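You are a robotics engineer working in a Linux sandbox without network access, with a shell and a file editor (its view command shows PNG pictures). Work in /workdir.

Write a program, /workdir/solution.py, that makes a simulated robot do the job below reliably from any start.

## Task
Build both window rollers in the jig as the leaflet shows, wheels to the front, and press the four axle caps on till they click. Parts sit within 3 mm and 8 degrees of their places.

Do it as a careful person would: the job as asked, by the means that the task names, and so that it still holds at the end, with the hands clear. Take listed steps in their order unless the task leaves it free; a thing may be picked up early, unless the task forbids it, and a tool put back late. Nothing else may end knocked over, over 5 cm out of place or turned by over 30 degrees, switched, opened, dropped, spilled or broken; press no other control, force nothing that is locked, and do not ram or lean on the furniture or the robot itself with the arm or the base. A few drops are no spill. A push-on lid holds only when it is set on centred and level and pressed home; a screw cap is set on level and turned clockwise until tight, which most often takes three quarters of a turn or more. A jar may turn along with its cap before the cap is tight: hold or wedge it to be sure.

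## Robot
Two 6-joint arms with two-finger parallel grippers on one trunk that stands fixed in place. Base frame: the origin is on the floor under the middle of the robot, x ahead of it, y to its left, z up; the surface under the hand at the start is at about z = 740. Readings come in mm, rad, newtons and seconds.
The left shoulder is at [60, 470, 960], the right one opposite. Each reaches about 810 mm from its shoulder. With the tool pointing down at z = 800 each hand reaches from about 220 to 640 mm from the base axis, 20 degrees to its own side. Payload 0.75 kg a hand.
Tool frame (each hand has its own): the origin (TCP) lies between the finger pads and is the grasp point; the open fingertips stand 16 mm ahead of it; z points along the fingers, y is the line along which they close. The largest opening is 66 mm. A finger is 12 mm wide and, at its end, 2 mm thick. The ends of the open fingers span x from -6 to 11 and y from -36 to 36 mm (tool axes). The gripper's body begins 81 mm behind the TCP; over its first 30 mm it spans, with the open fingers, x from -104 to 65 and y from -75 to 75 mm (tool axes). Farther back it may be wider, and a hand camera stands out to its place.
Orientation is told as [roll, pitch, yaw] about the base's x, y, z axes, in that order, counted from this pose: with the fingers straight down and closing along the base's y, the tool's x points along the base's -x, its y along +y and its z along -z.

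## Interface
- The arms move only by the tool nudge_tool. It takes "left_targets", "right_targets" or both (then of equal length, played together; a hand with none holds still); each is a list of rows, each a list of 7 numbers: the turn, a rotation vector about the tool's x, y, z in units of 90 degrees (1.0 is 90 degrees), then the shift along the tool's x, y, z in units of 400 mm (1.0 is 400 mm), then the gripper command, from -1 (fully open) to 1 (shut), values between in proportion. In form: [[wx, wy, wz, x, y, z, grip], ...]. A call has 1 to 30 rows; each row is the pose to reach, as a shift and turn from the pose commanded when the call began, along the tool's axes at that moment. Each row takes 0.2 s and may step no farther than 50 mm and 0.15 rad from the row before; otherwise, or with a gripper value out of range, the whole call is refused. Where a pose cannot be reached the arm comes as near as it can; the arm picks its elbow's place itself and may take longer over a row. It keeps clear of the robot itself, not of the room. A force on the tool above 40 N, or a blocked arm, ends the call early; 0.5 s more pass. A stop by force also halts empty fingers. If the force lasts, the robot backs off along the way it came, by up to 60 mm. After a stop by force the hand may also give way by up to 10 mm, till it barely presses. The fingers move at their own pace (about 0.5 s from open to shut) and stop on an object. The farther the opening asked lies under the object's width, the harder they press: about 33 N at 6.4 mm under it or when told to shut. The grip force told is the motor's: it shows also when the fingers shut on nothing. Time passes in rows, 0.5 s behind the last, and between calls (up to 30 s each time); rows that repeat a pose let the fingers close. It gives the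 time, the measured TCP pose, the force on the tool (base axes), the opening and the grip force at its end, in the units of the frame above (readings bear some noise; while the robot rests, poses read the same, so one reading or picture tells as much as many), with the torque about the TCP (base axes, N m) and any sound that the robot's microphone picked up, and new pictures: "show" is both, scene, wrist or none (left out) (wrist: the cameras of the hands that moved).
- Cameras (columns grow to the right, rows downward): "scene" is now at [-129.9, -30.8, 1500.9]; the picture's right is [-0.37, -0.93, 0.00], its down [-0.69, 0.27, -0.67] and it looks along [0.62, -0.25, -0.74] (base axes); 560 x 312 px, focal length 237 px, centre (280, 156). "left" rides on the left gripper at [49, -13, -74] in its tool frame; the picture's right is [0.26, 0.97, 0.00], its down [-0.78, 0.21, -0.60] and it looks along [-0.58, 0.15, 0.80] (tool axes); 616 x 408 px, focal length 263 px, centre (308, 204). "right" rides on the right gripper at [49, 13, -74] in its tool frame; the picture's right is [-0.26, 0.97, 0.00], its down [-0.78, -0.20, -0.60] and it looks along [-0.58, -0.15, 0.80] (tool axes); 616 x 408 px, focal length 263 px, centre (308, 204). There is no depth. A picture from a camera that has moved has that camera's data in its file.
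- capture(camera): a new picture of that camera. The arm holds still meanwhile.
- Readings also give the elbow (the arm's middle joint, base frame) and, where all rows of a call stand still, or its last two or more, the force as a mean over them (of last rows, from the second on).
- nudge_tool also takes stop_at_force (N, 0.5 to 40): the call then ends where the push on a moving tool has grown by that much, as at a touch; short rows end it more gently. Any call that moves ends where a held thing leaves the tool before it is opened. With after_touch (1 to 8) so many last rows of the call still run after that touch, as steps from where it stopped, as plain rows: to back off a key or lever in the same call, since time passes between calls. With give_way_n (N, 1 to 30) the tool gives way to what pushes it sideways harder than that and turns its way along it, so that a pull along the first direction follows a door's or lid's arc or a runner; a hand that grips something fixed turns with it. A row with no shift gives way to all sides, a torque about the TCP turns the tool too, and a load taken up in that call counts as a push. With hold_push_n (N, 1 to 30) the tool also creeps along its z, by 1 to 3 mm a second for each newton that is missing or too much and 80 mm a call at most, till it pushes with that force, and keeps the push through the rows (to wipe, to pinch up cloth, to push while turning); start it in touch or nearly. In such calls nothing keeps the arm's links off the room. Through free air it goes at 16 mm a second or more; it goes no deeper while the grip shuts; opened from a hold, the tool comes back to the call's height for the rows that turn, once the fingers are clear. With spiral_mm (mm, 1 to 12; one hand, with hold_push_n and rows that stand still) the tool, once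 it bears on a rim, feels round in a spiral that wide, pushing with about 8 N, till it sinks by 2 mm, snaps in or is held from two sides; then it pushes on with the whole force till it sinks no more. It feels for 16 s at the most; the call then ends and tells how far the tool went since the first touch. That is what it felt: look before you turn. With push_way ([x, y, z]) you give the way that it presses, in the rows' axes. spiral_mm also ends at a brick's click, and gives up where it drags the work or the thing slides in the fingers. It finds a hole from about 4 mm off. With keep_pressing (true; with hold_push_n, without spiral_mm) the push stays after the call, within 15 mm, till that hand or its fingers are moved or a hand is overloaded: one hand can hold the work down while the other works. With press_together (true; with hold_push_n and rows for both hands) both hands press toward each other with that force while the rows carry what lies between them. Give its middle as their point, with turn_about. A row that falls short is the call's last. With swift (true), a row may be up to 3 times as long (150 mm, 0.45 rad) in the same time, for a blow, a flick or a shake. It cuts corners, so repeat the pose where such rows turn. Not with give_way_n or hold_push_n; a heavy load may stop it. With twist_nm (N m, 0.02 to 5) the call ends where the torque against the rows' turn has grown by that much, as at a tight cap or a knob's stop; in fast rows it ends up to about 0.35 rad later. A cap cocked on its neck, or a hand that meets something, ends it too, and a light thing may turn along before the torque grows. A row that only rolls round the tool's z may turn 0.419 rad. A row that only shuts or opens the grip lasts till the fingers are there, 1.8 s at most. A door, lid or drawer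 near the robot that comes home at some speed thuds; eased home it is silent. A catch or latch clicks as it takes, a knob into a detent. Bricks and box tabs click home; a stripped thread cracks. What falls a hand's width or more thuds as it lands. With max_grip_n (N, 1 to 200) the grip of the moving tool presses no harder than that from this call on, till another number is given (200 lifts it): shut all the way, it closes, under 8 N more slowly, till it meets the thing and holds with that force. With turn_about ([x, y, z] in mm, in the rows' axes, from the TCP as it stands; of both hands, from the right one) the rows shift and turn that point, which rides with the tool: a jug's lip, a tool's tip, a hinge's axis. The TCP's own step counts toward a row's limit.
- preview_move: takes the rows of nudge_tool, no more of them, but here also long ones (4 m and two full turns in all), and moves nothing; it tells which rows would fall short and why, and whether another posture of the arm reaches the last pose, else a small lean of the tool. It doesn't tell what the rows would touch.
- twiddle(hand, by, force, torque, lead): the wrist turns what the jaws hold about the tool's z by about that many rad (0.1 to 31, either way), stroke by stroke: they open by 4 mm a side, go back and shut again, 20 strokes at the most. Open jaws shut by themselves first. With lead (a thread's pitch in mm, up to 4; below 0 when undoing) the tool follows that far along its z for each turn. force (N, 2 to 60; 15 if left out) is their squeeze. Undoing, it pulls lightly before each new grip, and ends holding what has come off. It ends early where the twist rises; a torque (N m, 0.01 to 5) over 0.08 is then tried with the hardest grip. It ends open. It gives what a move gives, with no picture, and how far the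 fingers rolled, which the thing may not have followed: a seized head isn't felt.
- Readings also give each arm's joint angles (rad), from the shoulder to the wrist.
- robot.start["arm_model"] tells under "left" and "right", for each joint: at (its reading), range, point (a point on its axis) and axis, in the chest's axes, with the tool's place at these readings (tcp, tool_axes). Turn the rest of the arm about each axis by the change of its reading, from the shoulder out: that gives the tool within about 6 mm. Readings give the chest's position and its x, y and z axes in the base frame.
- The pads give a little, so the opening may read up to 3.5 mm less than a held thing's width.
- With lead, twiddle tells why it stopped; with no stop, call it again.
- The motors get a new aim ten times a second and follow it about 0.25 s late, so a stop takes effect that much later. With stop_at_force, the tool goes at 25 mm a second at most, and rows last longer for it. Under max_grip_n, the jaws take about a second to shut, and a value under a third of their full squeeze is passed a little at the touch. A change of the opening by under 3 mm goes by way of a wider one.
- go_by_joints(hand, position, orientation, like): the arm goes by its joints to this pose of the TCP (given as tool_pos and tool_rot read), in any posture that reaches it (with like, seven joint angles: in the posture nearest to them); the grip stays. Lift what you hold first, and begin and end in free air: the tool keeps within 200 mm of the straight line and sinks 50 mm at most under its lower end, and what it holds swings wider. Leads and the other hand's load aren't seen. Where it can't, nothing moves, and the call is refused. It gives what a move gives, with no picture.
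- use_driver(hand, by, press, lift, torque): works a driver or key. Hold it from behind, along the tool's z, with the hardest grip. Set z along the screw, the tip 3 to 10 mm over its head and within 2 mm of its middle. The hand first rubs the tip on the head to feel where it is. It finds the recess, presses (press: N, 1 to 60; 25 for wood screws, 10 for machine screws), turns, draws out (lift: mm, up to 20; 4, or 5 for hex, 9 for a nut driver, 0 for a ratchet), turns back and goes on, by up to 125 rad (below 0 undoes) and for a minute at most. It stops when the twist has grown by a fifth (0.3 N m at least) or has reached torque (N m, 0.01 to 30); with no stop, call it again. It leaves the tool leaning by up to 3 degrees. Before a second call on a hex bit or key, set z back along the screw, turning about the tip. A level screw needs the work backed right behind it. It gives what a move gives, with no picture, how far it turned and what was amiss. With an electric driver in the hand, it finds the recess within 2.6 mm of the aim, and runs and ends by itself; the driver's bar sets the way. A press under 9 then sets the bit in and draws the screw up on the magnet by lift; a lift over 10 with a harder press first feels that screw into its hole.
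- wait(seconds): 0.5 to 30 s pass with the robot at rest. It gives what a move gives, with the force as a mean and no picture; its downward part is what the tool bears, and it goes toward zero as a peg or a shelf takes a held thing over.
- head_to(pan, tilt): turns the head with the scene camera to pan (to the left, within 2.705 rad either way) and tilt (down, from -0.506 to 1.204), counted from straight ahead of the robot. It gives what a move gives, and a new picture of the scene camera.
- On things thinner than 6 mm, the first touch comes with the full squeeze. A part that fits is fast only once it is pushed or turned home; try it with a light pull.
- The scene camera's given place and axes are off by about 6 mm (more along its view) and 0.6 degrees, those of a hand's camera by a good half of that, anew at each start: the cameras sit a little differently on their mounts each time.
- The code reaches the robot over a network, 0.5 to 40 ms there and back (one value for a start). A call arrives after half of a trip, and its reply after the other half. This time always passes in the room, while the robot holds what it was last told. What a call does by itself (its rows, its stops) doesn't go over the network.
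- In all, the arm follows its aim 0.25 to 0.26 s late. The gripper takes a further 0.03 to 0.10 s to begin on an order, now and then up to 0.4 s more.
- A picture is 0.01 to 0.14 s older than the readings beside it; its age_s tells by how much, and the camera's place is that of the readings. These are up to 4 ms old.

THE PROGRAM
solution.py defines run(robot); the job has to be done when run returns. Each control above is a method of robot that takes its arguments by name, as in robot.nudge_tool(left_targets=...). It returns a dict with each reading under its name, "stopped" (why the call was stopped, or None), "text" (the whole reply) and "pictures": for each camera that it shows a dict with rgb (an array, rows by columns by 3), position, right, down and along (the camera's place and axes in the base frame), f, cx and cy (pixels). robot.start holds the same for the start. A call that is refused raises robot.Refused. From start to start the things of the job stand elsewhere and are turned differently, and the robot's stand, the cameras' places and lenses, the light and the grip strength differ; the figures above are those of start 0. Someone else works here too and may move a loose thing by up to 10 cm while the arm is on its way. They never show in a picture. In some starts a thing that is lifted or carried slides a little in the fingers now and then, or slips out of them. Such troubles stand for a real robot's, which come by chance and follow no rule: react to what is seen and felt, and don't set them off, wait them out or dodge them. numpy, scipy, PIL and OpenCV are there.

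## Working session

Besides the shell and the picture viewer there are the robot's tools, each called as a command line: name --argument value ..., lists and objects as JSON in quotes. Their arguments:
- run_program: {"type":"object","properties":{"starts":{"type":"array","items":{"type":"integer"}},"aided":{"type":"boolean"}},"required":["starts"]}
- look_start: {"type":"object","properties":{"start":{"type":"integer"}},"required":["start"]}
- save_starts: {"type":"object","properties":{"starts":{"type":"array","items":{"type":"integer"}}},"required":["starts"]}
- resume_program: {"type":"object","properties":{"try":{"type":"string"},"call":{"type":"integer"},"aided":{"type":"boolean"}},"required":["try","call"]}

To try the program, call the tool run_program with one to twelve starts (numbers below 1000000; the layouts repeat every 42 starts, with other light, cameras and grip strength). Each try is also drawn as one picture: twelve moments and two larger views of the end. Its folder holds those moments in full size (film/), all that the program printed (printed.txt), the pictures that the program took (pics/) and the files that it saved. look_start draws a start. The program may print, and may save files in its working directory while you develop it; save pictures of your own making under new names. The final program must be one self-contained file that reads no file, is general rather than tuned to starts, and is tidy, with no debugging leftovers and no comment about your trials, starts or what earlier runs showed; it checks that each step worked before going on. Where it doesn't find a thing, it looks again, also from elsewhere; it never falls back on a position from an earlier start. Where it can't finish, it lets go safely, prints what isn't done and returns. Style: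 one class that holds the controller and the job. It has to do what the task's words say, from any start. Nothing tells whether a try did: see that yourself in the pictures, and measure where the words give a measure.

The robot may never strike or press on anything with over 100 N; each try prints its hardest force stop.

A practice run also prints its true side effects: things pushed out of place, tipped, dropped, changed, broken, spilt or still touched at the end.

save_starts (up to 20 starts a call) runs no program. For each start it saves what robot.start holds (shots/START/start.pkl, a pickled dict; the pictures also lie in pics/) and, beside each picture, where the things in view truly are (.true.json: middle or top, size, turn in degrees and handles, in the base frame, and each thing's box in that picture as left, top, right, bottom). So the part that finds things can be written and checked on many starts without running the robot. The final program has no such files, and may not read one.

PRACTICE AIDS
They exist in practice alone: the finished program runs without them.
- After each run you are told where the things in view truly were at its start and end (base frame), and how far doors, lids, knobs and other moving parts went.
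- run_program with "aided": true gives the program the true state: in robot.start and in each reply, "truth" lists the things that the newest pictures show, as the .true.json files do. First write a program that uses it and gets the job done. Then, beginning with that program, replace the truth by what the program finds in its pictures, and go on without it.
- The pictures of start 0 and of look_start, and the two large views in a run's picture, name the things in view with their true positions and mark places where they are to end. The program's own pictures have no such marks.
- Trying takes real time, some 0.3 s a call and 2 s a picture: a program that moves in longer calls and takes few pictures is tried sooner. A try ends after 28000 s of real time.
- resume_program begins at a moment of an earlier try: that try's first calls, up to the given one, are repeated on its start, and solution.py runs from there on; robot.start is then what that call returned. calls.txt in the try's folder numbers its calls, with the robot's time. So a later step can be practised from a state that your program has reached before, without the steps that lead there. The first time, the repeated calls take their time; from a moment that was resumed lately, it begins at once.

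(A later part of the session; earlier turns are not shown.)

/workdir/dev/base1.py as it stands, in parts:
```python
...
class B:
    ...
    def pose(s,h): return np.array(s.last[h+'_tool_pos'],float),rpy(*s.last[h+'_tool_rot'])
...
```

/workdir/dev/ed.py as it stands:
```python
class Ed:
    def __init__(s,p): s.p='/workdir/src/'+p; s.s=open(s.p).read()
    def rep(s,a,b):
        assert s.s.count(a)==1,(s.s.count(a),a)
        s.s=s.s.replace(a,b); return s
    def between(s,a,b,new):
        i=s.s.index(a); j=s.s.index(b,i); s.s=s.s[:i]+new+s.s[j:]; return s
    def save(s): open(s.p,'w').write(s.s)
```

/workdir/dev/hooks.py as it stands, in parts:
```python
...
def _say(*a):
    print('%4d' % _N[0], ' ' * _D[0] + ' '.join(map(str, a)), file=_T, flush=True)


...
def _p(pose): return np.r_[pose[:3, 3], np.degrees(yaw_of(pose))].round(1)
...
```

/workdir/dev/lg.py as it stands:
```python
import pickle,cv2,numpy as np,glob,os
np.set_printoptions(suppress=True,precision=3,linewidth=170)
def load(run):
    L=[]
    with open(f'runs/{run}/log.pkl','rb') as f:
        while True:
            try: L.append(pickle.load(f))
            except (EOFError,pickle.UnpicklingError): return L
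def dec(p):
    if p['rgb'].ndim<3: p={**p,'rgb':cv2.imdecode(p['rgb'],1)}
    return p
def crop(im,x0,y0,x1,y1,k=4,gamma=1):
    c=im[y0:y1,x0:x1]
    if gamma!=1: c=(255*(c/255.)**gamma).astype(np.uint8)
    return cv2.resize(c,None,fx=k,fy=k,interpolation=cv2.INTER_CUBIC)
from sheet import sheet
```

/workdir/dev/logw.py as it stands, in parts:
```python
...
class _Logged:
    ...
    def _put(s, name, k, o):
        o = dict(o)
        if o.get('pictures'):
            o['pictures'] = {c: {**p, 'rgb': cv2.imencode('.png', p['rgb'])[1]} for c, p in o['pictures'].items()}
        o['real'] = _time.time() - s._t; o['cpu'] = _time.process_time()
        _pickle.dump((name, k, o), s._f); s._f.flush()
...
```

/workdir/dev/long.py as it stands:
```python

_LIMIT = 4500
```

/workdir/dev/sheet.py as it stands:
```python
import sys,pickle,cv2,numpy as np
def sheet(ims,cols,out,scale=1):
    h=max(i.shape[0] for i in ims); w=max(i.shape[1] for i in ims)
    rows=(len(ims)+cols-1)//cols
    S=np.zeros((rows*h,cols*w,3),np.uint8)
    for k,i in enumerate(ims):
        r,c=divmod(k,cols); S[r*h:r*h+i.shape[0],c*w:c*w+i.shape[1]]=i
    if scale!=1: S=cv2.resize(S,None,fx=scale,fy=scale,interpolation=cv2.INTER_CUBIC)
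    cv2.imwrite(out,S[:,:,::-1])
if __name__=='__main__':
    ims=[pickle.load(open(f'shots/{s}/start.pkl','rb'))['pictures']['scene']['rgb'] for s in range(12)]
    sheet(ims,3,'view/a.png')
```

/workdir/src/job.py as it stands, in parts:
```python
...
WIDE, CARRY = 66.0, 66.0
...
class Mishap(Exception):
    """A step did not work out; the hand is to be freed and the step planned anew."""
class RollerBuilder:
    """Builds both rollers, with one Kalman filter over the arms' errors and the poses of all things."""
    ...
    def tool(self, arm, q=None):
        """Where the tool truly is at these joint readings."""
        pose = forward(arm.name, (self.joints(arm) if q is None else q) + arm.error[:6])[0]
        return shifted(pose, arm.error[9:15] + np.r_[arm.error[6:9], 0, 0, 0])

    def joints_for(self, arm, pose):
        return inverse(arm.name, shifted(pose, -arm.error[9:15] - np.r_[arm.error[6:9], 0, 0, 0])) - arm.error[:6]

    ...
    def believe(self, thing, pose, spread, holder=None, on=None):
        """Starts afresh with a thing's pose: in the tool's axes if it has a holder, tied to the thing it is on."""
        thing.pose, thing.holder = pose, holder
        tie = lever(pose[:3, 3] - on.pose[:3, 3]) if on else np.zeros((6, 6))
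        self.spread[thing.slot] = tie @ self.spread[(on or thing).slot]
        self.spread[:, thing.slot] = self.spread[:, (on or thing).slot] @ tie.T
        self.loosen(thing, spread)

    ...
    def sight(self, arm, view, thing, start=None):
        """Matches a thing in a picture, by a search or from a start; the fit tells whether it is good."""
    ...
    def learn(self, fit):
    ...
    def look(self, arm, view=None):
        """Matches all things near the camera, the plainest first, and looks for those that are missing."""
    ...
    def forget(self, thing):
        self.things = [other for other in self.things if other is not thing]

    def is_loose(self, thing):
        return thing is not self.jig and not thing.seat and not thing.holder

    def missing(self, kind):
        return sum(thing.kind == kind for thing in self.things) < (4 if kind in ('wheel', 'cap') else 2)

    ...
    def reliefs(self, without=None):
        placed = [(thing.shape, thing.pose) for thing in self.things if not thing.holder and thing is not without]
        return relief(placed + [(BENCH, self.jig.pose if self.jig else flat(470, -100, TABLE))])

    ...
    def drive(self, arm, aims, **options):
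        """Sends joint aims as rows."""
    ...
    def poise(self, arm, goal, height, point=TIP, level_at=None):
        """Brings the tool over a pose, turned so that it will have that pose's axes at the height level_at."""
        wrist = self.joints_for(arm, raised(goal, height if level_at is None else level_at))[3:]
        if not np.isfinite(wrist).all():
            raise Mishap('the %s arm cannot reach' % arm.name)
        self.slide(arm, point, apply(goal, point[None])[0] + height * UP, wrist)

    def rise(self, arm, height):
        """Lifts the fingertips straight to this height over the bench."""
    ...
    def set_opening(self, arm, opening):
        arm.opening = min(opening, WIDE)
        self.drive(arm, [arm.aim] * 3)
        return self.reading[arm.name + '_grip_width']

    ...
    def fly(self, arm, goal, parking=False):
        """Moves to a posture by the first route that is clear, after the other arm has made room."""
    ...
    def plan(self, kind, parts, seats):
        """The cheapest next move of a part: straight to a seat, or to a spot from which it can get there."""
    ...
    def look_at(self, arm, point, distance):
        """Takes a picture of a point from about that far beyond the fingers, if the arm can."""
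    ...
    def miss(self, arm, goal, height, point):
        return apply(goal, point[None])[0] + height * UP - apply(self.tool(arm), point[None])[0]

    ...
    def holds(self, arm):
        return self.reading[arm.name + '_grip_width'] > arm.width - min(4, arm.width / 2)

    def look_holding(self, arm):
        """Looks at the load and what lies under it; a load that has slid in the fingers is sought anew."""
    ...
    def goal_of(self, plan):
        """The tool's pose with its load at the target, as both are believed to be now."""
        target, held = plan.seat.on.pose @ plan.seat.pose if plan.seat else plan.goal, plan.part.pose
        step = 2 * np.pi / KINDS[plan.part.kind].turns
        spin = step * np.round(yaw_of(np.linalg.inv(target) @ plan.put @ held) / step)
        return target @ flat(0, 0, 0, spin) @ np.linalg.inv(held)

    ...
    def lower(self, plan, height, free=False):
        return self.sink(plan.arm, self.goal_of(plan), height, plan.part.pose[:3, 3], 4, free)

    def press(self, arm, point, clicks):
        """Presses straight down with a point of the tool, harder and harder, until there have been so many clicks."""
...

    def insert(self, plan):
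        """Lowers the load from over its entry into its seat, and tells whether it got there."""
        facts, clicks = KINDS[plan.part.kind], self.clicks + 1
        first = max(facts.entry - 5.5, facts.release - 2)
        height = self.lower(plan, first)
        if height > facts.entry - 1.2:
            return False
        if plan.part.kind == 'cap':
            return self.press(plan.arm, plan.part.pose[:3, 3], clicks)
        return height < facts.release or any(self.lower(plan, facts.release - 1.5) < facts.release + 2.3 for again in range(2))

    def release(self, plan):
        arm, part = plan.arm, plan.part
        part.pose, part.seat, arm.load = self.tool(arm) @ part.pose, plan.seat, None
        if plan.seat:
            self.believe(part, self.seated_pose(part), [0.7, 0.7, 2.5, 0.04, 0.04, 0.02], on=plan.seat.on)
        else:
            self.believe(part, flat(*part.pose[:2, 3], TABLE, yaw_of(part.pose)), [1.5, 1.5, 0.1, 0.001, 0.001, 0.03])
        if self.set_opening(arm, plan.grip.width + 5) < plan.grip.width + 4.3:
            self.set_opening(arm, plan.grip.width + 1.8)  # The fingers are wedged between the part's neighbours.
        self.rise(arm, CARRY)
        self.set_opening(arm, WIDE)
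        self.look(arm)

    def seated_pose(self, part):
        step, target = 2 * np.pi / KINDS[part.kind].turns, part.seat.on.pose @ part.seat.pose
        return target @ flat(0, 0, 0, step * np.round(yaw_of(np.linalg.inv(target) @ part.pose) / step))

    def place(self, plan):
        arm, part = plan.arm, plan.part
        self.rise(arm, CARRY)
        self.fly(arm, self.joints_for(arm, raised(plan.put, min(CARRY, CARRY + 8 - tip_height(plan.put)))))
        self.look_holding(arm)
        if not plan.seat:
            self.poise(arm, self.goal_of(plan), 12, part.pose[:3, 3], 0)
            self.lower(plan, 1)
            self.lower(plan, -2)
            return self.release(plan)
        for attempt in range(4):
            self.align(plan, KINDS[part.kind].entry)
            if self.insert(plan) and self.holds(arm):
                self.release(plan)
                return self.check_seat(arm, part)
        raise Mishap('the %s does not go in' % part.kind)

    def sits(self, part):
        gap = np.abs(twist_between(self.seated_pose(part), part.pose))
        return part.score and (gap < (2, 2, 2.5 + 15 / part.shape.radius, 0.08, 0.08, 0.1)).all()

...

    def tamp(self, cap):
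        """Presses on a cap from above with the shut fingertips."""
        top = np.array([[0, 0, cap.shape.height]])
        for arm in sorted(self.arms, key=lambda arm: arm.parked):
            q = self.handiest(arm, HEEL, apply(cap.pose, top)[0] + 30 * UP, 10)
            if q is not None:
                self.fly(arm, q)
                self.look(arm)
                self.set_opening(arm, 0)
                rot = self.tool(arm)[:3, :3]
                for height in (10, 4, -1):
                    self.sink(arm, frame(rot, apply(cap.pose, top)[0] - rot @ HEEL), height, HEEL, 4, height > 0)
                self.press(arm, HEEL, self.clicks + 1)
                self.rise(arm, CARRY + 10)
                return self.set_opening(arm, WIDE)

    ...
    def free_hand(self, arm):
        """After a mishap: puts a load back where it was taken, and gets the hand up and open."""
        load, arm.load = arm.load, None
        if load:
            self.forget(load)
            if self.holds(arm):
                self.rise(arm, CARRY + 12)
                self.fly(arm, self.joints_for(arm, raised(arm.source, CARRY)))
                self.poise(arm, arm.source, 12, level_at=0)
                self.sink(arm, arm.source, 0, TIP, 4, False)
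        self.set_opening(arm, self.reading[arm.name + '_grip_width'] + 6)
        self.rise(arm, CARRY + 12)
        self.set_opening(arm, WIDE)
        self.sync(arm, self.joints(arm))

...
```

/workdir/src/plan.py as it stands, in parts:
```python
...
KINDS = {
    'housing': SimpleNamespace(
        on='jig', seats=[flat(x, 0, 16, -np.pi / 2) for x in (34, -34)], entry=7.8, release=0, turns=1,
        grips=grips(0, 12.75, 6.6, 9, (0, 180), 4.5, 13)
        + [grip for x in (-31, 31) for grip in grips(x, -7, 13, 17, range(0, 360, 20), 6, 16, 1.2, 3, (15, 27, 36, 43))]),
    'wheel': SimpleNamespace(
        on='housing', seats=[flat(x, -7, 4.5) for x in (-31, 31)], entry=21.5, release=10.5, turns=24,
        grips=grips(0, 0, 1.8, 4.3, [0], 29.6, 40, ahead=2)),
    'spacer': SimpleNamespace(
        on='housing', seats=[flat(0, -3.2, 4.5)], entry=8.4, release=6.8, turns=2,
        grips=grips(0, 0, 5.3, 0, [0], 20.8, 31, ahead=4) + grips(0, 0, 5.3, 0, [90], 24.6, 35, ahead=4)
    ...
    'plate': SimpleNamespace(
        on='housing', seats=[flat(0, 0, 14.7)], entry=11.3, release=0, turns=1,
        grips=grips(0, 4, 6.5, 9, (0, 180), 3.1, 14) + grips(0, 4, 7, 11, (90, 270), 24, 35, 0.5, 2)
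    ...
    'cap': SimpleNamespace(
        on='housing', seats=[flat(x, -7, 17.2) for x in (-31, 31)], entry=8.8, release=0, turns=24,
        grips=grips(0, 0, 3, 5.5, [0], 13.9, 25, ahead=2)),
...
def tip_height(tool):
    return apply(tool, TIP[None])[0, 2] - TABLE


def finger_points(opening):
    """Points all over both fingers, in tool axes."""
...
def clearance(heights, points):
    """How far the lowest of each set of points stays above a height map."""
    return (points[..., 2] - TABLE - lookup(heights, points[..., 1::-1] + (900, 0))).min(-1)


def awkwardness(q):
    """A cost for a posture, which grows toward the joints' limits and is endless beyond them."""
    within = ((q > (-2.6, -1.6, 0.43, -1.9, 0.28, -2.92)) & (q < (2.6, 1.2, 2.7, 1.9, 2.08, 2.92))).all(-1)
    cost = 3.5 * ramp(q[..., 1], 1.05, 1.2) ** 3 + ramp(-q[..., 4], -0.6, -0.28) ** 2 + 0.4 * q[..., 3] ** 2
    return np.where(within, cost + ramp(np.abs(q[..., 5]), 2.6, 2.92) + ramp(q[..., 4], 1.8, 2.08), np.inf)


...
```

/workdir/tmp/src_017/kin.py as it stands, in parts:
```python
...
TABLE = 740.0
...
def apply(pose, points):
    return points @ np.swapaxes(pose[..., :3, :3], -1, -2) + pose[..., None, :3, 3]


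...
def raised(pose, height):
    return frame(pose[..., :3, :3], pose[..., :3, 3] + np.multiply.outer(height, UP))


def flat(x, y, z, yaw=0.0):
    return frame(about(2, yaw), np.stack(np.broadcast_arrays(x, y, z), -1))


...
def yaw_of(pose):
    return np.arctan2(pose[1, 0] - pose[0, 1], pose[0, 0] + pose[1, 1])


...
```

```bash
cd /workdir && python3 - <<'E'
import sys; sys.path.insert(0,'dev')
from ed import Ed
e=Ed('job.py')
e.between('    def insert(self, plan):','    def seated_pose(self, part):','''    def insert(self, plan):
        """Lowers the load from over its entry into its seat, and tells whether it got there."""
        facts, clicks, point = KINDS[plan.part.kind], self.clicks + 1, plan.part.pose[:3, 3]
        for target in (max(facts.entry - 5.5, facts.release - 1), facts.release - 1.5, facts.release - 1.5):
            height = self.lower(plan, target)
            aside = np.linalg.norm(self.miss(plan.arm, self.goal_of(plan), 0, point)[:2])
            if height > facts.entry - 0.6 or aside > 2.6:
                return False
            if plan.part.kind == 'cap':
                return self.press(plan.arm, point, clicks)
            if height + max(0, aside - 1.2) < facts.home:
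                return True
        return False

    def release(self, plan):
        """Lets go; fingers that reach in between the wheels and the wall open only a little, lest they wedge."""
        arm, part = plan.arm, plan.part
        deep = plan.seat and part.kind == 'spacer' and clearance(self.reliefs()[0], apply(self.tool(arm), finger_points(plan.grip.width + 5))) < 0.5
        part.pose, part.seat, arm.load = self.tool(arm) @ part.pose, plan.seat, None
        if plan.seat:
            self.believe(part, self.seated_pose(part), [0.7, 0.7, 2.5, 0.04, 0.04, 0.02], on=plan.seat.on)
        else:
            self.believe(part, flat(*part.pose[:2, 3], TABLE, yaw_of(part.pose)), [1.5, 1.5, 0.1, 0.001, 0.001, 0.03])
        self.set_opening(arm, arm.width + 3.3 if deep else plan.grip.width + 5)
        self.rise(arm, CARRY)
        self.set_opening(arm, WIDE)
        return self.look(arm)

''')
e.rep('''                self.release(plan)
                return self.check_seat(arm, part)
''','''                return self.check_seat(arm, self.release(plan), part)
''')
e.between('    def sits(self, part):','    def tamp(self, cap):','''    def sits(self, arm, view, part):
        """Whether a picture shows a part in its seat; if not, the part stays where it was last seen."""
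        seen = part.pose
        self.believe(part, self.seated_pose(part), [0.5, 0.5, 0.2 + (part.kind == 'cap'), 0.004, 0.004, 0.01], on=part.seat.on)
        fit = self.sight(arm, view, part)
        if fit and fit.surprise < 4 and fit.score > max(0.38, part.score - 0.12):
            self.learn(fit)
            return True
        self.believe(part, seen, [2, 2, 3, 0.06, 0.06, 0.04], on=part.seat.on)
        return False

    def check_seat(self, arm, view, part):
        """Makes sure that a part sits, from elsewhere too if need be; one that does not is to be taken anew."""
        for distance in (70, 110, None):
            if self.sits(arm, view, part):
                return
            other = distance and self.look_at(arm, self.seated_pose(part)[:3, 3], distance)
            view = self.look(arm, other) if other else view
        part.seat = None
        if not part.score:
            self.forget(part)
        raise Mishap('the %s does not sit right' % part.kind)

''')
e.rep('''            if self.holds(arm):
                self.rise(arm, CARRY + 12)''','''            if self.set_opening(arm, 0) > 1.2:
                self.rise(arm, CARRY + 12)''')
e.save()
e=Ed('plan.py')
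e.rep('entry=7.8, release=0,','entry=7.8, home=2.2, release=0,').rep('entry=21.5, release=10.5,','entry=21.5, home=18.3, release=13,')
e.rep('entry=8.4, release=6.8,','entry=8.4, home=7.1, release=6.8,').rep('entry=11.3, release=0,','entry=11.3, home=3.5, release=0,').rep('entry=8.8, release=0,','entry=8.8, home=0, release=0,')
e.save()
E
sed -i "s/^_wrap('sits'.*/_wrap('sits', lambda s, arm, view, part: _say('SEAT', part.kind, twist_between(s.seated_pose(part), part.pose) * [1, 1, 1, 57, 57, 57], '%.2f' % part.score), lambda s, r, *a: r or _say('UNSEATED'))/" dev/hooks.py
cat > dev/drop.py <<'E'

import os as _os
_rng = np.random.default_rng(_os.getpid())
_place = RollerBuilder.place


def _drop_place(self, plan):
    arm, part = plan.arm, plan.part
    if not plan.seat or getattr(plan.seat, 'dropped', False) or _rng.random() < {'housing': 0.55, 'wheel': 0.5, 'spacer': 0.2, 'plate': 0.2, 'cap': 0.1}[part.kind]:
        return _place(self, plan)
    plan.seat.dropped = True
    self.rise(arm, CARRY)
    high = raised(plan.put, min(CARRY, CARRY + 8 - tip_height(plan.put)))
    mode = _rng.integers(3)
    if mode == 0: high[:2, 3] += _rng.normal(0, 25, 2); high[2, 3] += 5
    q = self.joints_for(arm, high)
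    self.fly(arm, q if np.isfinite(awkwardness(q)) else self.joints_for(arm, raised(plan.put, 50)))
    if mode == 2:
        self.look_holding(arm)
        self.poise(arm, self.goal_of(plan), KINDS[part.kind].entry + 11, part.pose[:3, 3])
    at = self.tool(arm) @ part.pose
    arm.opening = plan.grip.width + 12
    self.drive(arm, [arm.aim] * 8)
    arm.load = None; self.forget(part)
    self.rise(arm, CARRY + 12); self.set_opening(arm, WIDE)
    _say('DROP', part.kind, mode, _p(at), 'seat', _p(plan.goal))
    seen = {}
    for d, off in ((180, (0, 0, 0)), (110, (0, 0, 0)), (240, (-70, 0, 0))):
        view = self.look_at(arm, np.r_[at[:2, 3], TABLE + 15] + off, d)
        if view:
            self.look(arm, view)
            truth = self.reading.get('truth') or []
            self.robot._put('drop', {}, dict(n=_N[0], kind=part.kind, truth=truth, at=at))
    self.lost = getattr(self, 'lost', []) + [part.kind] * bool(self.missing(part.kind))
    _say('DROPPED', 'missing' if part.kind in self.lost else 'found', self.lost)
    self.seats_done = getattr(self, 'seats_done', [])


RollerBuilder.place = _drop_place
RollerBuilder.missing = lambda self, kind: sum(t.kind == kind for t in self.things) + getattr(self, 'lost', []).count(kind) < (4 if kind in ('wheel', 'cap') else 2)


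def _fill(self, kind):
    facts, self.mishaps = KINDS[kind], 0
    seats = [SimpleNamespace(on=thing, pose=pose) for thing in self.things if thing.kind == facts.on for pose in facts.seats]
    for attempt in range(2 * len(seats) + 2):
        if seats and self.mishaps < 3 and any(t.kind == kind and self.is_loose(t) for t in self.things):
            self.attempt(self.move_part, kind, seats)
        seats = [seat for seat in seats if not any(thing.seat is seat for thing in self.things)]
    return 0


RollerBuilder.fill = _fill
RollerBuilder.tamp = lambda self, cap: None
E
./build.sh dev/long.py dev/drop.py
```

```text
1539 solution.py
```

run_program --starts '[255,257,259,260,261,263,266,267,270,285]' --aided true

```text
start 255: the program ran to its end; ended at 672 s after 338 calls; force stops 0; side effects: none; picture: runs/019_start255/film.png
truly, at the start (base frame, mm): roller housing middle [543.0, 232.0, 753.0], turned -86.0 degrees; red spacer middle [328.0, 383.0, 745.0], turned -56.0 degrees; gold cover plate middle [538.0, -141.0, 749.0], turned 80.0 degrees; nylon wheel middle [376.0, 282.0, 745.0], turned 119.0 degrees; nylon wheel middle [340.0, 115.0, 745.0], turned 104.0 degrees; roller housing middle [436.0, 278.0, 753.0], turned -93.0 degrees; red spacer middle [311.0, 60.0, 745.0], turned 35.0 degrees; gold cover plate middle [469.0, -156.0, 749.0], turned -78.0 degrees; nylon wheel middle [398.0, 157.0, 745.0], turned 72.0 degrees; nylon wheel middle [312.0, 236.0, 745.0], turned 93.0 degrees; black axle cap middle [371.0, -124.0, 746.0], turned 99.0 degrees; black axle cap middle [287.0, -155.0, 746.0], turned 127.0 degrees; black axle cap middle [312.0, -84.0, 746.0], turned -80.0 degrees; clear filter housing middle [440.0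, 405.0, 802.0], turned 90.0 degrees; clear filter housing middle [388.0, 490.0, 802.0], turned 90.0 degrees; swan neck spout middle [300.0, 477.0, 810.0], turned -90.0 degrees
truly, at the end (base frame, mm): roller housing middle [451.0, 45.0, 769.0], turned -90.0 degrees; red spacer middle [328.0, 383.0, 745.0], turned -56.0 degrees; gold cover plate middle [538.0, -141.0, 749.0], turned 80.0 degrees; nylon wheel middle [376.0, 282.0, 745.0], turned 119.0 degrees; nylon wheel middle [340.0, 115.0, 745.0], turned 104.0 degrees; roller housing middle [571.0, 73.0, 750.0], turned -90.0 degrees; red spacer middle [447.0, 45.0, 765.0], turned 90.0 degrees; gold cover plate middle [451.0, 46.0, 780.0], turned -90.0 degrees; nylon wheel middle [444.0, 14.0, 765.0], turned -91.0 degrees; nylon wheel middle [444.0, 76.0, 765.0], turned -56.0 degrees; black axle cap middle [444.0, 14.0, 780.0], turned -54.0 degrees; black axle cap middle [444.0, 76.0, 780.0], turned 26.0 degrees; black axle cap middle [401.0, 141.0, 746.0], turned 178.0 degrees; clear filter housing middle [388.0, 490.0, 802.0], turned 90.0 degrees; swan neck spout middle [300.0, 477.0, 810.0], turned -90.0 degrees; clear filter housing middle [440.0, 405.0, 802.0], turned 90.0 degrees
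truly, parts that move: light switch rocker turns from -7 (shut) to 7 (open) degrees: 7 at the start, 7 to 7 on the way, 7 at the end
Not done: 2 of the caps did not click

start 257: the program ran to its end; ended at 1008 s after 508 calls; force stops 0; side effects: none; picture: runs/019_start257/film.png
truly, at the start (base frame, mm): roller housing middle [561.0, 222.0, 753.0], turned -94.0 degrees; red spacer middle [444.0, 181.0, 745.0], turned 63.0 degrees; gold cover plate middle [575.0, -192.0, 749.0], turned -70.0 degrees; nylon wheel middle [426.0, 276.0, 745.0], turned 60.0 degrees; nylon wheel middle [386.0, 52.0, 745.0], turned -14.0 degrees; roller housing middle [506.0, 181.0, 753.0], turned -92.0 degrees; red spacer middle [493.0, -131.0, 745.0], turned -33.0 degrees; gold cover plate middle [393.0, -51.0, 749.0], turned 137.0 degrees; nylon wheel middle [353.0, 234.0, 745.0], turned -57.0 degrees; nylon wheel middle [341.0, 172.0, 745.0], turned 60.0 degrees; black axle cap middle [421.0, -150.0, 746.0], turned 96.0 degrees; black axle cap middle [397.0, -259.0, 746.0], turned 118.0 degrees; black axle cap middle [342.0, -133.0, 746.0], turned 176.0 degrees; black axle cap middle [425.0, -196.0, 746.0], turned 102.0 degrees; clear filter housing middle [490.0, 354.0, 802.0], turned 90.0 degrees; clear filter housing middle [438.0, 439.0, 802.0], turned 90.0 degrees
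truly, at the end (base frame, mm): roller housing middle [584.0, -2.0, 775.0], turned -104.0 degrees; red spacer middle [499.0, -4.0, 765.0], turned -90.0 degrees; gold cover plate middle [585.0, -194.0, 749.0], turned 9.0 degrees; nylon wheel middle [426.0, 276.0, 745.0], turned 60.0 degrees; nylon wheel middle [547.0, -27.0, 765.0], turned -40.0 degrees; roller housing middle [502.0, -4.0, 769.0], turned -90.0 degrees; red spacer middle [493.0, -131.0, 745.0], turned -33.0 degrees; gold cover plate middle [531.0, 14.0, 779.0], turned -89.0 degrees; nylon wheel middle [495.0, -35.0, 765.0], turned 78.0 degrees; nylon wheel middle [495.0, 27.0, 765.0], turned -168.0 degrees; black axle cap middle [421.0, -150.0, 746.0], turned 96.0 degrees; black axle cap middle [495.0, -35.0, 780.0], turned -93.0 degrees; black axle cap middle [344.0, -131.0, 746.0], turned 174.0 degrees; black axle cap middle [423.0, -197.0, 746.0], turned 102.0 degrees; swan neck spout middle [350.0, 427.0, 810.0], turned -90.0 degrees; clear filter housing middle [438.0, 439.0, 802.0], turned 90.0 degrees
That did not work: a wheel is not where it was seen
That did not work: the plate slipped out
That did not work: the cap does not go in
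That did not work: the cap does not go in
That did not work: the cap does not go in
Not done: 3 of the caps did not click

start 259: the program ran to its end; ended at 1151 s after 566 calls; force stops 0; side effects: wr wheel0 on the floor; picture: runs/019_start259/film.png
truly, at the start (base frame, mm): roller housing middle [530.0, 146.0, 753.0], turned 48.0 degrees; red spacer middle [521.0, -292.0, 745.0], turned 14.0 degrees; gold cover plate middle [394.0, -141.0, 749.0], turned 174.0 degrees; nylon wheel middle [419.0, 203.0, 745.0], turned 112.0 degrees; nylon wheel middle [414.0, 146.0, 745.0], turned 80.0 degrees; roller housing middle [385.0, 42.0, 753.0], turned -2.0 degrees; red spacer middle [511.0, -180.0, 745.0], turned 88.0 degrees; gold cover plate middle [376.0, -54.0, 749.0], turned 4.0 degrees; nylon wheel middle [351.0, 201.0, 745.0], turned 174.0 degrees; nylon wheel middle [354.0, 150.0, 745.0], turned 117.0 degrees; black axle cap middle [435.0, -197.0, 746.0], turned 102.0 degrees; black axle cap middle [472.0, -249.0, 746.0], turned 128.0 degrees; black axle cap middle [325.0, -286.0, 746.0], turned 86.0 degrees; clear filter housing middle [490.0, 304.0, 802.0], turned 90.0 degrees; swan neck spout middle [350.0, 377.0, 810.0], turned -90.0 degrees; clear filter housing middle [438.0, 389.0, 802.0], turned 90.0 degrees
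truly, at the end (base frame, mm): roller housing middle [346.0, 62.0, 753.0], turned -61.0 degrees; red spacer middle [349.0, 48.0, 749.0], turned 112.0 degrees; gold cover plate middle [347.0, 62.0, 764.0], turned -61.0 degrees; nylon wheel middle [414.0, 146.0, 745.0], turned 80.0 degrees; roller housing middle [502.0, -54.0, 769.0], turned -90.0 degrees; red spacer middle [547.0, -89.0, 765.0], turned 90.0 degrees; gold cover plate middle [530.0, -57.0, 772.0], turned -90.0 degrees; nylon wheel middle [494.0, -23.0, 765.0], turned 25.0 degrees; nylon wheel middle [495.0, -85.0, 765.0], turned 85.0 degrees; black axle cap middle [495.0, -85.0, 780.0], turned -108.0 degrees; black axle cap middle [337.0, 25.0, 746.0], turned -44.0 degrees; black axle cap middle [495.0, -23.0, 780.0], turned 61.0 degrees; black axle cap middle [325.0, 86.0, 764.0], turned -96.0 degrees; swan neck spout middle [350.0, 377.0, 810.0], turned -90.0 degrees; clear filter housing middle [438.0, 389.0, 802.0], turned 90.0 degrees; grey inlet elbow middle [363.0, 517.0, 755.0], turned -75.0 degrees
That did not work: a housing is not where it was seen
That did not work: the right arm was stopped: stopped in row 20 (right hand): the held thing left the tool; the commanded pose is now the measured one
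That did not work: the cap does not go in
That did not work: the cap does not go in
Not done: 1 of the caps did not click

start 260: the program ran to its end; ended at 988 s after 518 calls; force stops 0; side effects: none; picture: runs/019_start260/film.png
truly, at the start (base frame, mm): roller housing middle [536.0, 256.0, 753.0], turned 61.0 degrees; red spacer middle [328.0, 39.0, 745.0], turned -111.0 degrees; gold cover plate middle [495.0, -251.0, 749.0], turned 175.0 degrees; nylon wheel middle [491.0, 131.0, 745.0], turned 125.0 degrees; nylon wheel middle [360.0, 126.0, 745.0], turned 80.0 degrees; roller housing middle [425.0, 126.0, 753.0], turned 87.0 degrees; red spacer middle [297.0, 194.0, 745.0], turned 40.0 degrees; gold cover plate middle [338.0, -62.0, 749.0], turned 151.0 degrees; nylon wheel middle [386.0, 237.0, 745.0], turned -68.0 degrees; nylon wheel middle [295.0, 119.0, 745.0], turned 108.0 degrees; black axle cap middle [412.0, -200.0, 746.0], turned 67.0 degrees; black axle cap middle [451.0, -183.0, 746.0], turned -159.0 degrees; black axle cap middle [379.0, -281.0, 746.0], turned 99.0 degrees; black axle cap middle [324.0, -291.0, 746.0], turned -82.0 degrees; clear filter housing middle [440.0, 304.0, 802.0], turned 90.0 degrees; clear filter housing middle [388.0, 389.0, 802.0], turned 90.0 degrees
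truly, at the end (base frame, mm): roller housing middle [516.0, 250.0, 753.0], turned 82.0 degrees; red spacer middle [550.0, 243.0, 745.0], turned -19.0 degrees; gold cover plate middle [495.0, -251.0, 749.0], turned 175.0 degrees; nylon wheel middle [491.0, 131.0, 745.0], turned 125.0 degrees; nylon wheel middle [349.0, 109.0, 745.0], turned 79.0 degrees; roller housing middle [450.0, -60.0, 773.0], turned -91.0 degrees; gold cover plate middle [516.0, 250.0, 764.0], turned 82.0 degrees; nylon wheel middle [386.0, 237.0, 745.0], turned -68.0 degrees; nylon wheel middle [321.0, 140.0, 745.0], turned 108.0 degrees; black axle cap middle [723.0, 189.0, 746.0], turned -100.0 degrees; black axle cap middle [451.0, -183.0, 746.0], turned -159.0 degrees; black axle cap middle [517.0, 217.0, 768.0], turned 68.0 degrees; black axle cap middle [527.0, 280.0, 764.0], turned -166.0 degrees; clear filter housing middle [388.0, 389.0, 802.0], turned 90.0 degrees; swan neck spout middle [300.0, 377.0, 810.0], turned -90.0 degrees; grey inlet elbow middle [313.0, 517.0, 755.0], turned -75.0 degrees
That did not work: a housing is not where it was seen
That did not work: the housing cannot be seen in the fingers
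That did not work: the left arm was stopped: stopped in row 7 (left hand): the held thing left the tool; the commanded pose is now the measured one
Not done: 3 of the caps did not click

start 261: the program ran to its end; ended at 1054 s after 548 calls; force stops 0; side effects: none; picture: runs/019_start261/film.png
truly, at the start (base frame, mm): roller housing middle [527.0, 135.0, 753.0], turned 28.0 degrees; red spacer middle [461.0, -203.0, 745.0], turned 75.0 degrees; gold cover plate middle [525.0, -353.0, 749.0], turned -168.0 degrees; nylon wheel middle [439.0, 152.0, 745.0], turned 89.0 degrees; nylon wheel middle [427.0, 98.0, 745.0], turned 85.0 degrees; roller housing middle [386.0, 9.0, 753.0], turned 176.0 degrees; red spacer middle [325.0, -317.0, 745.0], turned -111.0 degrees; gold cover plate middle [365.0, -166.0, 749.0], turned 109.0 degrees; nylon wheel middle [424.0, 204.0, 745.0], turned -110.0 degrees; nylon wheel middle [504.0, 23.0, 745.0], turned 74.0 degrees; black axle cap middle [442.0, -263.0, 746.0], turned 118.0 degrees; black axle cap middle [544.0, -278.0, 746.0], turned -161.0 degrees; black axle cap middle [486.0, -252.0, 746.0], turned 72.0 degrees; black axle cap middle [346.0, -373.0, 746.0], turned 77.0 degrees; clear filter housing middle [490.0, 254.0, 802.0], turned 90.0 degrees; clear filter housing middle [438.0, 339.0, 802.0], turned 90.0 degrees
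truly, at the end (base frame, mm): roller housing middle [569.0, -105.0, 769.0], turned -90.0 degrees; red spacer middle [497.0, -105.0, 765.0], turned 90.0 degrees; gold cover plate middle [500.0, -104.0, 780.0], turned -90.0 degrees; nylon wheel middle [494.0, -136.0, 765.0], turned -31.0 degrees; roller housing middle [501.0, -105.0, 769.0], turned -90.0 degrees; gold cover plate middle [533.0, -104.0, 767.0], turned -91.0 degrees; nylon wheel middle [494.0, -74.0, 765.0], turned 129.0 degrees; nylon wheel middle [561.0, -74.0, 765.0], turned 60.0 degrees; swan neck spout middle [350.0, 327.0, 810.0], turned -90.0 degrees; grey inlet elbow middle [363.0, 467.0, 755.0], turned -75.0 degrees; clear filter housing middle [438.0, 339.0, 802.0], turned 90.0 degrees; red flow knob middle [436.0, 449.0, 750.0], turned -90.0 degrees; orange sealing ring middle [361.0, 580.0, 743.0], turned 90.0 degrees; clear filter housing middle [490.0, 254.0, 802.0], turned 90.0 degrees; water filter base middle [545.0, 510.0, 767.0], turned -90.0 degrees; clear filter housing middle [565.0, 322.0, 802.0], turned 90.0 degrees
That did not work: the right arm was stopped: stopped in row 6 (right hand): the held thing left the tool; the commanded pose is now the measured one
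That did not work: a wheel is not where it was seen
That did not work: the cap does not go in
Not done: 3 of the caps did not click

start 263: the program ran to its end; ended at 1115 s after 575 calls; force stops 0; side effects: none; picture: runs/019_start263/film.png
truly, at the start (base frame, mm): roller housing middle [426.0, 167.0, 753.0], turned -88.0 degrees; red spacer middle [342.0, -118.0, 745.0], turned 134.0 degrees; gold cover plate middle [513.0, -198.0, 749.0], turned -91.0 degrees; nylon wheel middle [480.0, 222.0, 745.0], turned 66.0 degrees; nylon wheel middle [366.0, 185.0, 745.0], turned 90.0 degrees; roller housing middle [360.0, 72.0, 753.0], turned 102.0 degrees; red spacer middle [300.0, -254.0, 745.0], turned -125.0 degrees; gold cover plate middle [436.0, -205.0, 749.0], turned 95.0 degrees; nylon wheel middle [377.0, 304.0, 745.0], turned 109.0 degrees; nylon wheel middle [286.0, 64.0, 745.0], turned 97.0 degrees; black axle cap middle [285.0, -50.0, 746.0], turned 85.0 degrees; black axle cap middle [281.0, -154.0, 746.0], turned 96.0 degrees; black axle cap middle [347.0, -191.0, 746.0], turned 91.0 degrees; black axle cap middle [290.0, -116.0, 746.0], turned 57.0 degrees; clear filter housing middle [440.0, 354.0, 802.0], turned 90.0 degrees; clear filter housing middle [388.0, 439.0, 802.0], turned 90.0 degrees
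truly, at the end (base frame, mm): roller housing middle [452.0, -4.0, 769.0], turned -90.0 degrees; red spacer middle [342.0, -118.0, 745.0], turned 134.0 degrees; gold cover plate middle [483.0, 1.0, 767.0], turned -90.0 degrees; nylon wheel middle [483.0, 223.0, 745.0], turned 56.0 degrees; nylon wheel middle [453.0, -104.0, 755.0], turned 180.0 degrees; roller housing middle [518.0, -9.0, 773.0], turned -91.0 degrees; gold cover plate middle [451.0, -4.0, 780.0], turned -90.0 degrees; nylon wheel middle [376.0, 305.0, 745.0], turned 108.0 degrees; black axle cap middle [346.0, -193.0, 746.0], turned 89.0 degrees; black axle cap middle [290.0, -116.0, 746.0], turned 57.0 degrees; clear filter housing middle [388.0, 439.0, 802.0], turned 90.0 degrees; swan neck spout middle [300.0, 427.0, 810.0], turned -90.0 degrees; clear filter housing middle [440.0, 354.0, 802.0], turned 90.0 degrees; grey inlet elbow middle [313.0, 567.0, 755.0], turned -75.0 degrees; clear filter housing middle [515.0, 422.0, 802.0], turned 90.0 degrees; red flow knob middle [386.0, 549.0, 750.0], turned -90.0 degrees
That did not work: the wheel does not go in
That did not work: the wheel does not go in
That did not work: the wheel does not go in
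That did not work: the cap does not go in
That did not work: the cap does not go in
That did not work: the cap does not go in
Not done: 3 of the caps did not click

start 266: the program ran to its end; ended at 850 s after 432 calls; force stops 0; side effects: none; picture: runs/019_start266/film.png
truly, at the start (base frame, mm): roller housing middle [501.0, 88.0, 753.0], turned -100.0 degrees; red spacer middle [296.0, -222.0, 745.0], turned -80.0 degrees; gold cover plate middle [373.0, -161.0, 749.0], turned 83.0 degrees; nylon wheel middle [391.0, 155.0, 745.0], turned 86.0 degrees; nylon wheel middle [362.0, 90.0, 745.0], turned 115.0 degrees; roller housing middle [434.0, 54.0, 753.0], turned 80.0 degrees; red spacer middle [289.0, -154.0, 745.0], turned -10.0 degrees; gold cover plate middle [303.0, -34.0, 749.0], turned 24.0 degrees; nylon wheel middle [307.0, 116.0, 745.0], turned 115.0 degrees; nylon wheel middle [300.0, 54.0, 745.0], turned 88.0 degrees; black axle cap middle [497.0, -306.0, 746.0], turned 116.0 degrees; black axle cap middle [431.0, -258.0, 746.0], turned 80.0 degrees; black axle cap middle [395.0, -281.0, 746.0], turned 75.0 degrees; black axle cap middle [362.0, -362.0, 746.0], turned 178.0 degrees; clear filter housing middle [440.0, 255.0, 802.0], turned 90.0 degrees; roller leaflet middle [647.0, -140.0, 883.0], turned -91.0 degrees
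truly, at the end (base frame, mm): roller housing middle [519.0, -104.0, 769.0], turned -90.0 degrees; red spacer middle [434.0, -105.0, 771.0], turned -90.0 degrees; gold cover plate middle [518.0, -103.0, 780.0], turned -90.0 degrees; nylon wheel middle [487.0, -119.0, 763.0], turned 86.0 degrees; nylon wheel middle [444.0, -73.0, 765.0], turned 175.0 degrees; roller housing middle [451.0, -104.0, 769.0], turned -90.0 degrees; gold cover plate middle [566.0, -135.0, 756.0], turned -90.0 degrees; nylon wheel middle [445.0, -135.0, 765.0], turned -153.0 degrees; clear filter housing middle [388.0, 340.0, 802.0], turned 90.0 degrees; grey inlet elbow middle [313.0, 467.0, 755.0], turned -75.0 degrees; swan neck spout middle [300.0, 327.0, 810.0], turned -90.0 degrees; red flow knob middle [386.0, 450.0, 750.0], turned -90.0 degrees; orange sealing ring middle [311.0, 581.0, 743.0], turned 90.0 degrees; water filter base middle [495.0, 510.0, 767.0], turned -90.0 degrees; clear filter housing middle [515.0, 323.0, 802.0], turned 90.0 degrees; clear filter housing middle [440.0, 255.0, 802.0], turned 90.0 degrees
That did not work: a wheel is not where it was seen
Not done: 1 of the caps did not click

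start 267: the program ran to its end; ended at 824 s after 416 calls; force stops 0; side effects: none; picture: runs/019_start267/film.png
truly, at the start (base frame, mm): roller housing middle [483.0, -57.0, 753.0], turned -180.0 degrees; red spacer middle [465.0, 240.0, 745.0], turned 35.0 degrees; gold cover plate middle [364.0, 47.0, 749.0], turned 46.0 degrees; nylon wheel middle [551.0, 194.0, 745.0], turned 59.0 degrees; nylon wheel middle [416.0, 255.0, 745.0], turned 93.0 degrees; roller housing middle [369.0, 154.0, 753.0], turned -3.0 degrees; red spacer middle [600.0, -182.0, 745.0], turned 154.0 degrees; gold cover plate middle [514.0, -160.0, 749.0], turned -98.0 degrees; nylon wheel middle [436.0, 309.0, 745.0], turned 116.0 degrees; nylon wheel middle [360.0, 231.0, 745.0], turned 85.0 degrees; black axle cap middle [321.0, -58.0, 746.0], turned 53.0 degrees; black axle cap middle [360.0, -79.0, 746.0], turned 88.0 degrees; black axle cap middle [414.0, -195.0, 746.0], turned 125.0 degrees; black axle cap middle [355.0, -192.0, 746.0], turned -156.0 degrees; clear filter housing middle [490.0, 404.0, 802.0], turned 90.0 degrees; roller leaflet middle [711.0, 49.0, 883.0], turned -91.0 degrees
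truly, at the end (base frame, mm): roller housing middle [570.0, 57.0, 773.0], turned -91.0 degrees; red spacer middle [499.0, 46.0, 765.0], turned 90.0 degrees; gold cover plate middle [533.0, 46.0, 767.0], turned -90.0 degrees; nylon wheel middle [551.0, 194.0, 745.0], turned 59.0 degrees; nylon wheel middle [495.0, 15.0, 765.0], turned -72.0 degrees; roller housing middle [501.0, 46.0, 769.0], turned -90.0 degrees; red spacer middle [600.0, -182.0, 745.0], turned 154.0 degrees; gold cover plate middle [502.0, 46.0, 780.0], turned -90.0 degrees; nylon wheel middle [495.0, 77.0, 765.0], turned -33.0 degrees; nylon wheel middle [447.0, -5.0, 745.0], turned -78.0 degrees; black axle cap middle [321.0, -58.0, 746.0], turned 53.0 degrees; swan neck spout middle [350.0, 477.0, 810.0], turned -90.0 degrees; clear filter housing middle [438.0, 489.0, 802.0], turned 90.0 degrees; clear filter housing middle [490.0, 404.0, 802.0], turned 90.0 degrees; grey inlet elbow middle [363.0, 617.0, 755.0], turned -75.0 degrees; clear filter housing middle [565.0, 472.0, 802.0], turned 90.0 degrees
That did not work: the cap does not go in
That did not work: the cap does not go in
That did not work: the cap does not go in
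Not done: 3 of the caps did not click

start 270: the program crashed; ended at 194 s after 93 calls; force stops 0; side effects: wr case1 is still touched; picture: runs/019_start270/film.png
truly, at the start (base frame, mm): roller housing middle [366.0, -13.0, 753.0], turned -107.0 degrees; red spacer middle [605.0, 191.0, 745.0], turned 58.0 degrees; gold cover plate middle [572.0, -227.0, 749.0], turned -97.0 degrees; nylon wheel middle [476.0, 214.0, 745.0], turned 100.0 degrees; nylon wheel middle [433.0, 89.0, 745.0], turned 59.0 degrees; roller housing middle [534.0, 117.0, 753.0], turned -119.0 degrees; red spacer middle [397.0, -118.0, 745.0], turned 38.0 degrees; gold cover plate middle [479.0, -265.0, 749.0], turned -88.0 degrees; nylon wheel middle [416.0, 254.0, 745.0], turned -19.0 degrees; nylon wheel middle [338.0, 109.0, 745.0], turned 95.0 degrees; black axle cap middle [428.0, -203.0, 746.0], turned -116.0 degrees; black axle cap middle [436.0, -241.0, 746.0], turned 129.0 degrees; black axle cap middle [355.0, -105.0, 746.0], turned 175.0 degrees; black axle cap middle [330.0, -277.0, 746.0], turned 110.0 degrees; clear filter housing middle [490.0, 304.0, 802.0], turned 90.0 degrees; swan neck spout middle [350.0, 377.0, 810.0], turned -90.0 degrees
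truly, at the end (base frame, mm): roller housing middle [501.0, -56.0, 773.0], turned -90.0 degrees; gold cover plate middle [572.0, -227.0, 749.0], turned -97.0 degrees; nylon wheel middle [476.0, 214.0, 745.0], turned 100.0 degrees; nylon wheel middle [433.0, 89.0, 745.0], turned 59.0 degrees; roller housing middle [503.0, -58.0, 800.0], turned -88.0 degrees; red spacer middle [397.0, -118.0, 745.0], turned 38.0 degrees; gold cover plate middle [479.0, -265.0, 749.0], turned -88.0 degrees; nylon wheel middle [416.0, 254.0, 745.0], turned -19.0 degrees; nylon wheel middle [338.0, 109.0, 745.0], turned 95.0 degrees; black axle cap middle [355.0, -105.0, 746.0], turned 175.0 degrees; roller leaflet middle [703.0, -66.0, 883.0], turned -89.0 degrees; clear filter housing middle [490.0, 304.0, 802.0], turned 90.0 degrees; clear filter housing middle [565.0, 372.0, 802.0], turned 90.0 degrees; swan neck spout middle [350.0, 377.0, 810.0], turned -90.0 degrees
ng: invalid value encountered in det
  r = _umath_linalg.det(a, signature=signature)
Traceback (most recent call last):
  File "solution.py", line 1538, in run
    _run(_Logged(robot))
    ~~~~^^^^^^^^^^^^^^^^
  File "solution.py", line 1390, in run
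    RollerBuilder(robot).build()
    ~~~~~~~~~~~~~~~~~~~~~~~~~~^^
  File "solution.py", line 1383, in build
    undone = self.assemble()
  File "solution.py", line 1374, in assemble
    empty = self.fill(kind)
  File "solution.py", line 1499, in _fill
    self.attempt(self.move_part, kind, seats)
    ~~~~~~~~~~~~^^^^^^^^^^^^^^^^^^^^^^^^^^^^^
  File "solution.py", line 1343, in attempt
    step(*arguments)
    ~~~~^^^^^^^^^^^^
  File "solution.py", line 1357, in move_part
    self.place(plan)
    ~~~~~~~~~~^^^^^^
  File "solution.py", line 1461, in _drop_place
    return _place(self, plan)
  File "solution.py", line 1408, in g
    try: r = f(s, *a, **k)
             ~^^^^^^^^^^^^
  File "solution.py", line 1275, in place
    self.align(plan, KINDS[part.kind].entry)
    ~~~~~~~~~~^^^^^^^^^^^^^^^^^^^^^^^^^^^^^^
  File "solution.py", line 1408, in g
    try: r = f(s, *a, **k)
             ~^^^^^^^^^^^^
  File "solution.py", line 1212, in align
    gap = twist_between(self.tool(arm, np.r_[self.joints_for(arm, goal)[:3], self.joints(arm)[3:]]), goal)
  File "solution.py", line 52, in twist_between
    return np.r_[goal[:3, 3] - pose[:3, 3], turn_of(goal[:3, :3] @ pose[:3, :3].T)]
                                            ~~~~~~~^^^^^^^^^^^^^^^^^^^^^^^^^^^^^^^
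  File "solution.py", line 39, in turn_of
    return Rotation.from_matrix(rot).as_rotvec()
           ~~~~~~~~~~~~~~~~~~~~^^^^^
  File "scipy/spatial/transform/_rotation.pyx", line 1159, in scipy.spatial.transform._rotation.Rotation.from_matrix
numpy.linalg.LinAlgError: SVD did not converge

start 285: the program ran to its end; ended at 407 s after 202 calls; force stops 0; side effects: none; picture: runs/019_start285/film.png
truly, at the start (base frame, mm): roller housing middle [502.0, 281.0, 753.0], turned -66.0 degrees; red spacer middle [419.0, -5.0, 745.0], turned 17.0 degrees; gold cover plate middle [577.0, -56.0, 749.0], turned 113.0 degrees; nylon wheel middle [481.0, 391.0, 745.0], turned 77.0 degrees; nylon wheel middle [338.0, 188.0, 745.0], turned 13.0 degrees; roller housing middle [345.0, 87.0, 753.0], turned 63.0 degrees; red spacer middle [448.0, -106.0, 745.0], turned -179.0 degrees; gold cover plate middle [505.0, -94.0, 749.0], turned -84.0 degrees; nylon wheel middle [418.0, 293.0, 745.0], turned 74.0 degrees; nylon wheel middle [389.0, 230.0, 745.0], turned 93.0 degrees; black axle cap middle [422.0, 72.0, 746.0], turned -75.0 degrees; black axle cap middle [372.0, -26.0, 746.0], turned 61.0 degrees; black axle cap middle [335.0, -68.0, 746.0], turned 69.0 degrees; black axle cap middle [366.0, -142.0, 746.0], turned 105.0 degrees; clear filter housing middle [490.0, 454.0, 802.0], turned 90.0 degrees; clear filter housing middle [438.0, 539.0, 802.0], turned 90.0 degrees
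truly, at the end (base frame, mm): roller housing middle [501.0, 96.0, 769.0], turned -90.0 degrees; red spacer middle [419.0, -5.0, 745.0], turned 17.0 degrees; gold cover plate middle [577.0, -56.0, 749.0], turned 113.0 degrees; nylon wheel middle [481.0, 391.0, 745.0], turned 77.0 degrees; nylon wheel middle [338.0, 188.0, 745.0], turned 13.0 degrees; roller housing middle [534.0, 98.0, 771.0], turned -90.0 degrees; red spacer middle [448.0, -106.0, 745.0], turned -179.0 degrees; gold cover plate middle [505.0, -94.0, 749.0], turned -84.0 degrees; nylon wheel middle [418.0, 293.0, 745.0], turned 74.0 degrees; nylon wheel middle [490.0, 289.0, 745.0], turned 103.0 degrees; swan neck spout middle [350.0, 527.0, 810.0], turned -90.0 degrees; clear filter housing middle [438.0, 539.0, 802.0], turned 90.0 degrees; clear filter housing middle [490.0, 454.0, 802.0], turned 90.0 degrees; clear filter housing middle [565.0, 522.0, 802.0], turned 90.0 degrees; grey inlet elbow middle [363.0, 667.0, 755.0], turned -75.0 degrees; water filter base middle [545.0, 710.0, 767.0], turned -90.0 degrees
truly, parts that move: light switch rocker turns from -7 (shut) to 7 (open) degrees: 7 at the start, 7 to 7 on the way, 7 at the end
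That did not work: the left arm was stopped: stopped in row 8 (left hand): the held thing left the tool; the commanded pose is now the measured one
Not done: 4 of the caps did not click
```

```bash
cd /workdir && cat > dev/drops.py <<'E'
import sys; sys.path.insert(0,'dev')
from lg import *
KIND={'roller housing':'housing','gold cover plate':'plate','red spacer':'spacer','nylon wheel':'wheel','black axle cap':'cap'}
ALL=pickle.load(open('dev/all.pkl','rb')); out=[]
for run in sorted(glob.glob('runs/019*')):
    L=load(run[5:]); s=int(run.split('start')[1]); jig=np.array(ALL[s%42][0]); known=[]; cur=None; last=None
    for name,k,o in L:
        if o.get('pictures') and name!='start': pic=o
        if name=='look': look=o
        if name=='drop':
            if cur is None or not np.array_equal(cur['at'],o['at']):
                cur=dict(run=run[5:],kind=o['kind'],at=o['at'],views=[],before=list(known),jig=jig,cand=[]); out.append(cur)
            cur['views'].append((pic['pictures'][look['hand']],look,o['truth']))
            cur['cand']+=[t for t in o['truth'] if KIND.get(t['name'])==o['kind'] and all(n!=t['name'] or np.linalg.norm(np.array(t['centre'])-c)>2.5 for n,c in cur['before'])]
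        if o.get('truth') and name!='drop':
            hold=o
            if not(cur and cur.get('open')): pass
        if name=='look' and 0: pass
        if o.get('truth') and name!='drop' and min(o.get('left_grip_width',66),o.get('right_grip_width',66))<60 or name=='start' or (name=='survey'):
            known+=[(t['name'],np.array(t['centre'])) for t in o.get('truth') or []]
        if name=='nudge_tool' and o.get('truth') and len(out)==0: known+=[(t['name'],np.array(t['centre'])) for t in o['truth']]
for d in out:
    c=sorted(d['cand'],key=lambda t:np.linalg.norm(np.array(t['centre'][:2])-d['at'][:2,3])); d['truth']=c[0] if c else None
pickle.dump(out,open('tmp/drops.pkl','wb'))
for kind in KIND.values():
    print(kind,' | '.join('%d:h%.0f %s'%(i,d['at'][2,3]-740,'?' if not d['truth'] else '(%d,%d) z%d-%d t%d'%(*(d['truth']['centre'][:2]-d['jig']),*(np.array(d['truth']['foot_top_z'])-740),d['truth']['tilt'])) for i,d in enumerate(out) if d['kind']==kind))
E
python3 dev/drops.py; grep -h -B1 'left the tool' runs/019*/trace.txt | grep -c TEXT
```

```text
housing 0:h60 ? | 5:h65 ? | 16:h65 ? | 26:h64 ? | 35:h54 ? | 39:h28 ? | 40:h34 ?
plate 2:h68 ? | 7:h54 ? | 12:h50 ? | 18:h67 ? | 23:h50 ? | 28:h70 ? | 33:h68 ? | 37:h63 ?
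spacer 1:h73 ? | 11:h23 ? | 17:h67 ? | 21:h71 ? | 22:h77 ? | 31:h69 ? | 32:h37 ?
wheel 6:h69 ? | 9:h71 (-182,-809) z-745--705 t90 | 10:h75 ? | 27:h69 ? | 30:h51 ? | 36:h74 ?
cap 3:h69 ? | 4:h73 ? | 8:h53 ? | 13:h72 ? | 14:h51 ? | 15:h74 ? | 19:h72 ? | 20:h37 ? | 24:h52 ? | 25:h53 ? | 29:h53 ? | 34:h74 ? | 38:h55 ?
4
```

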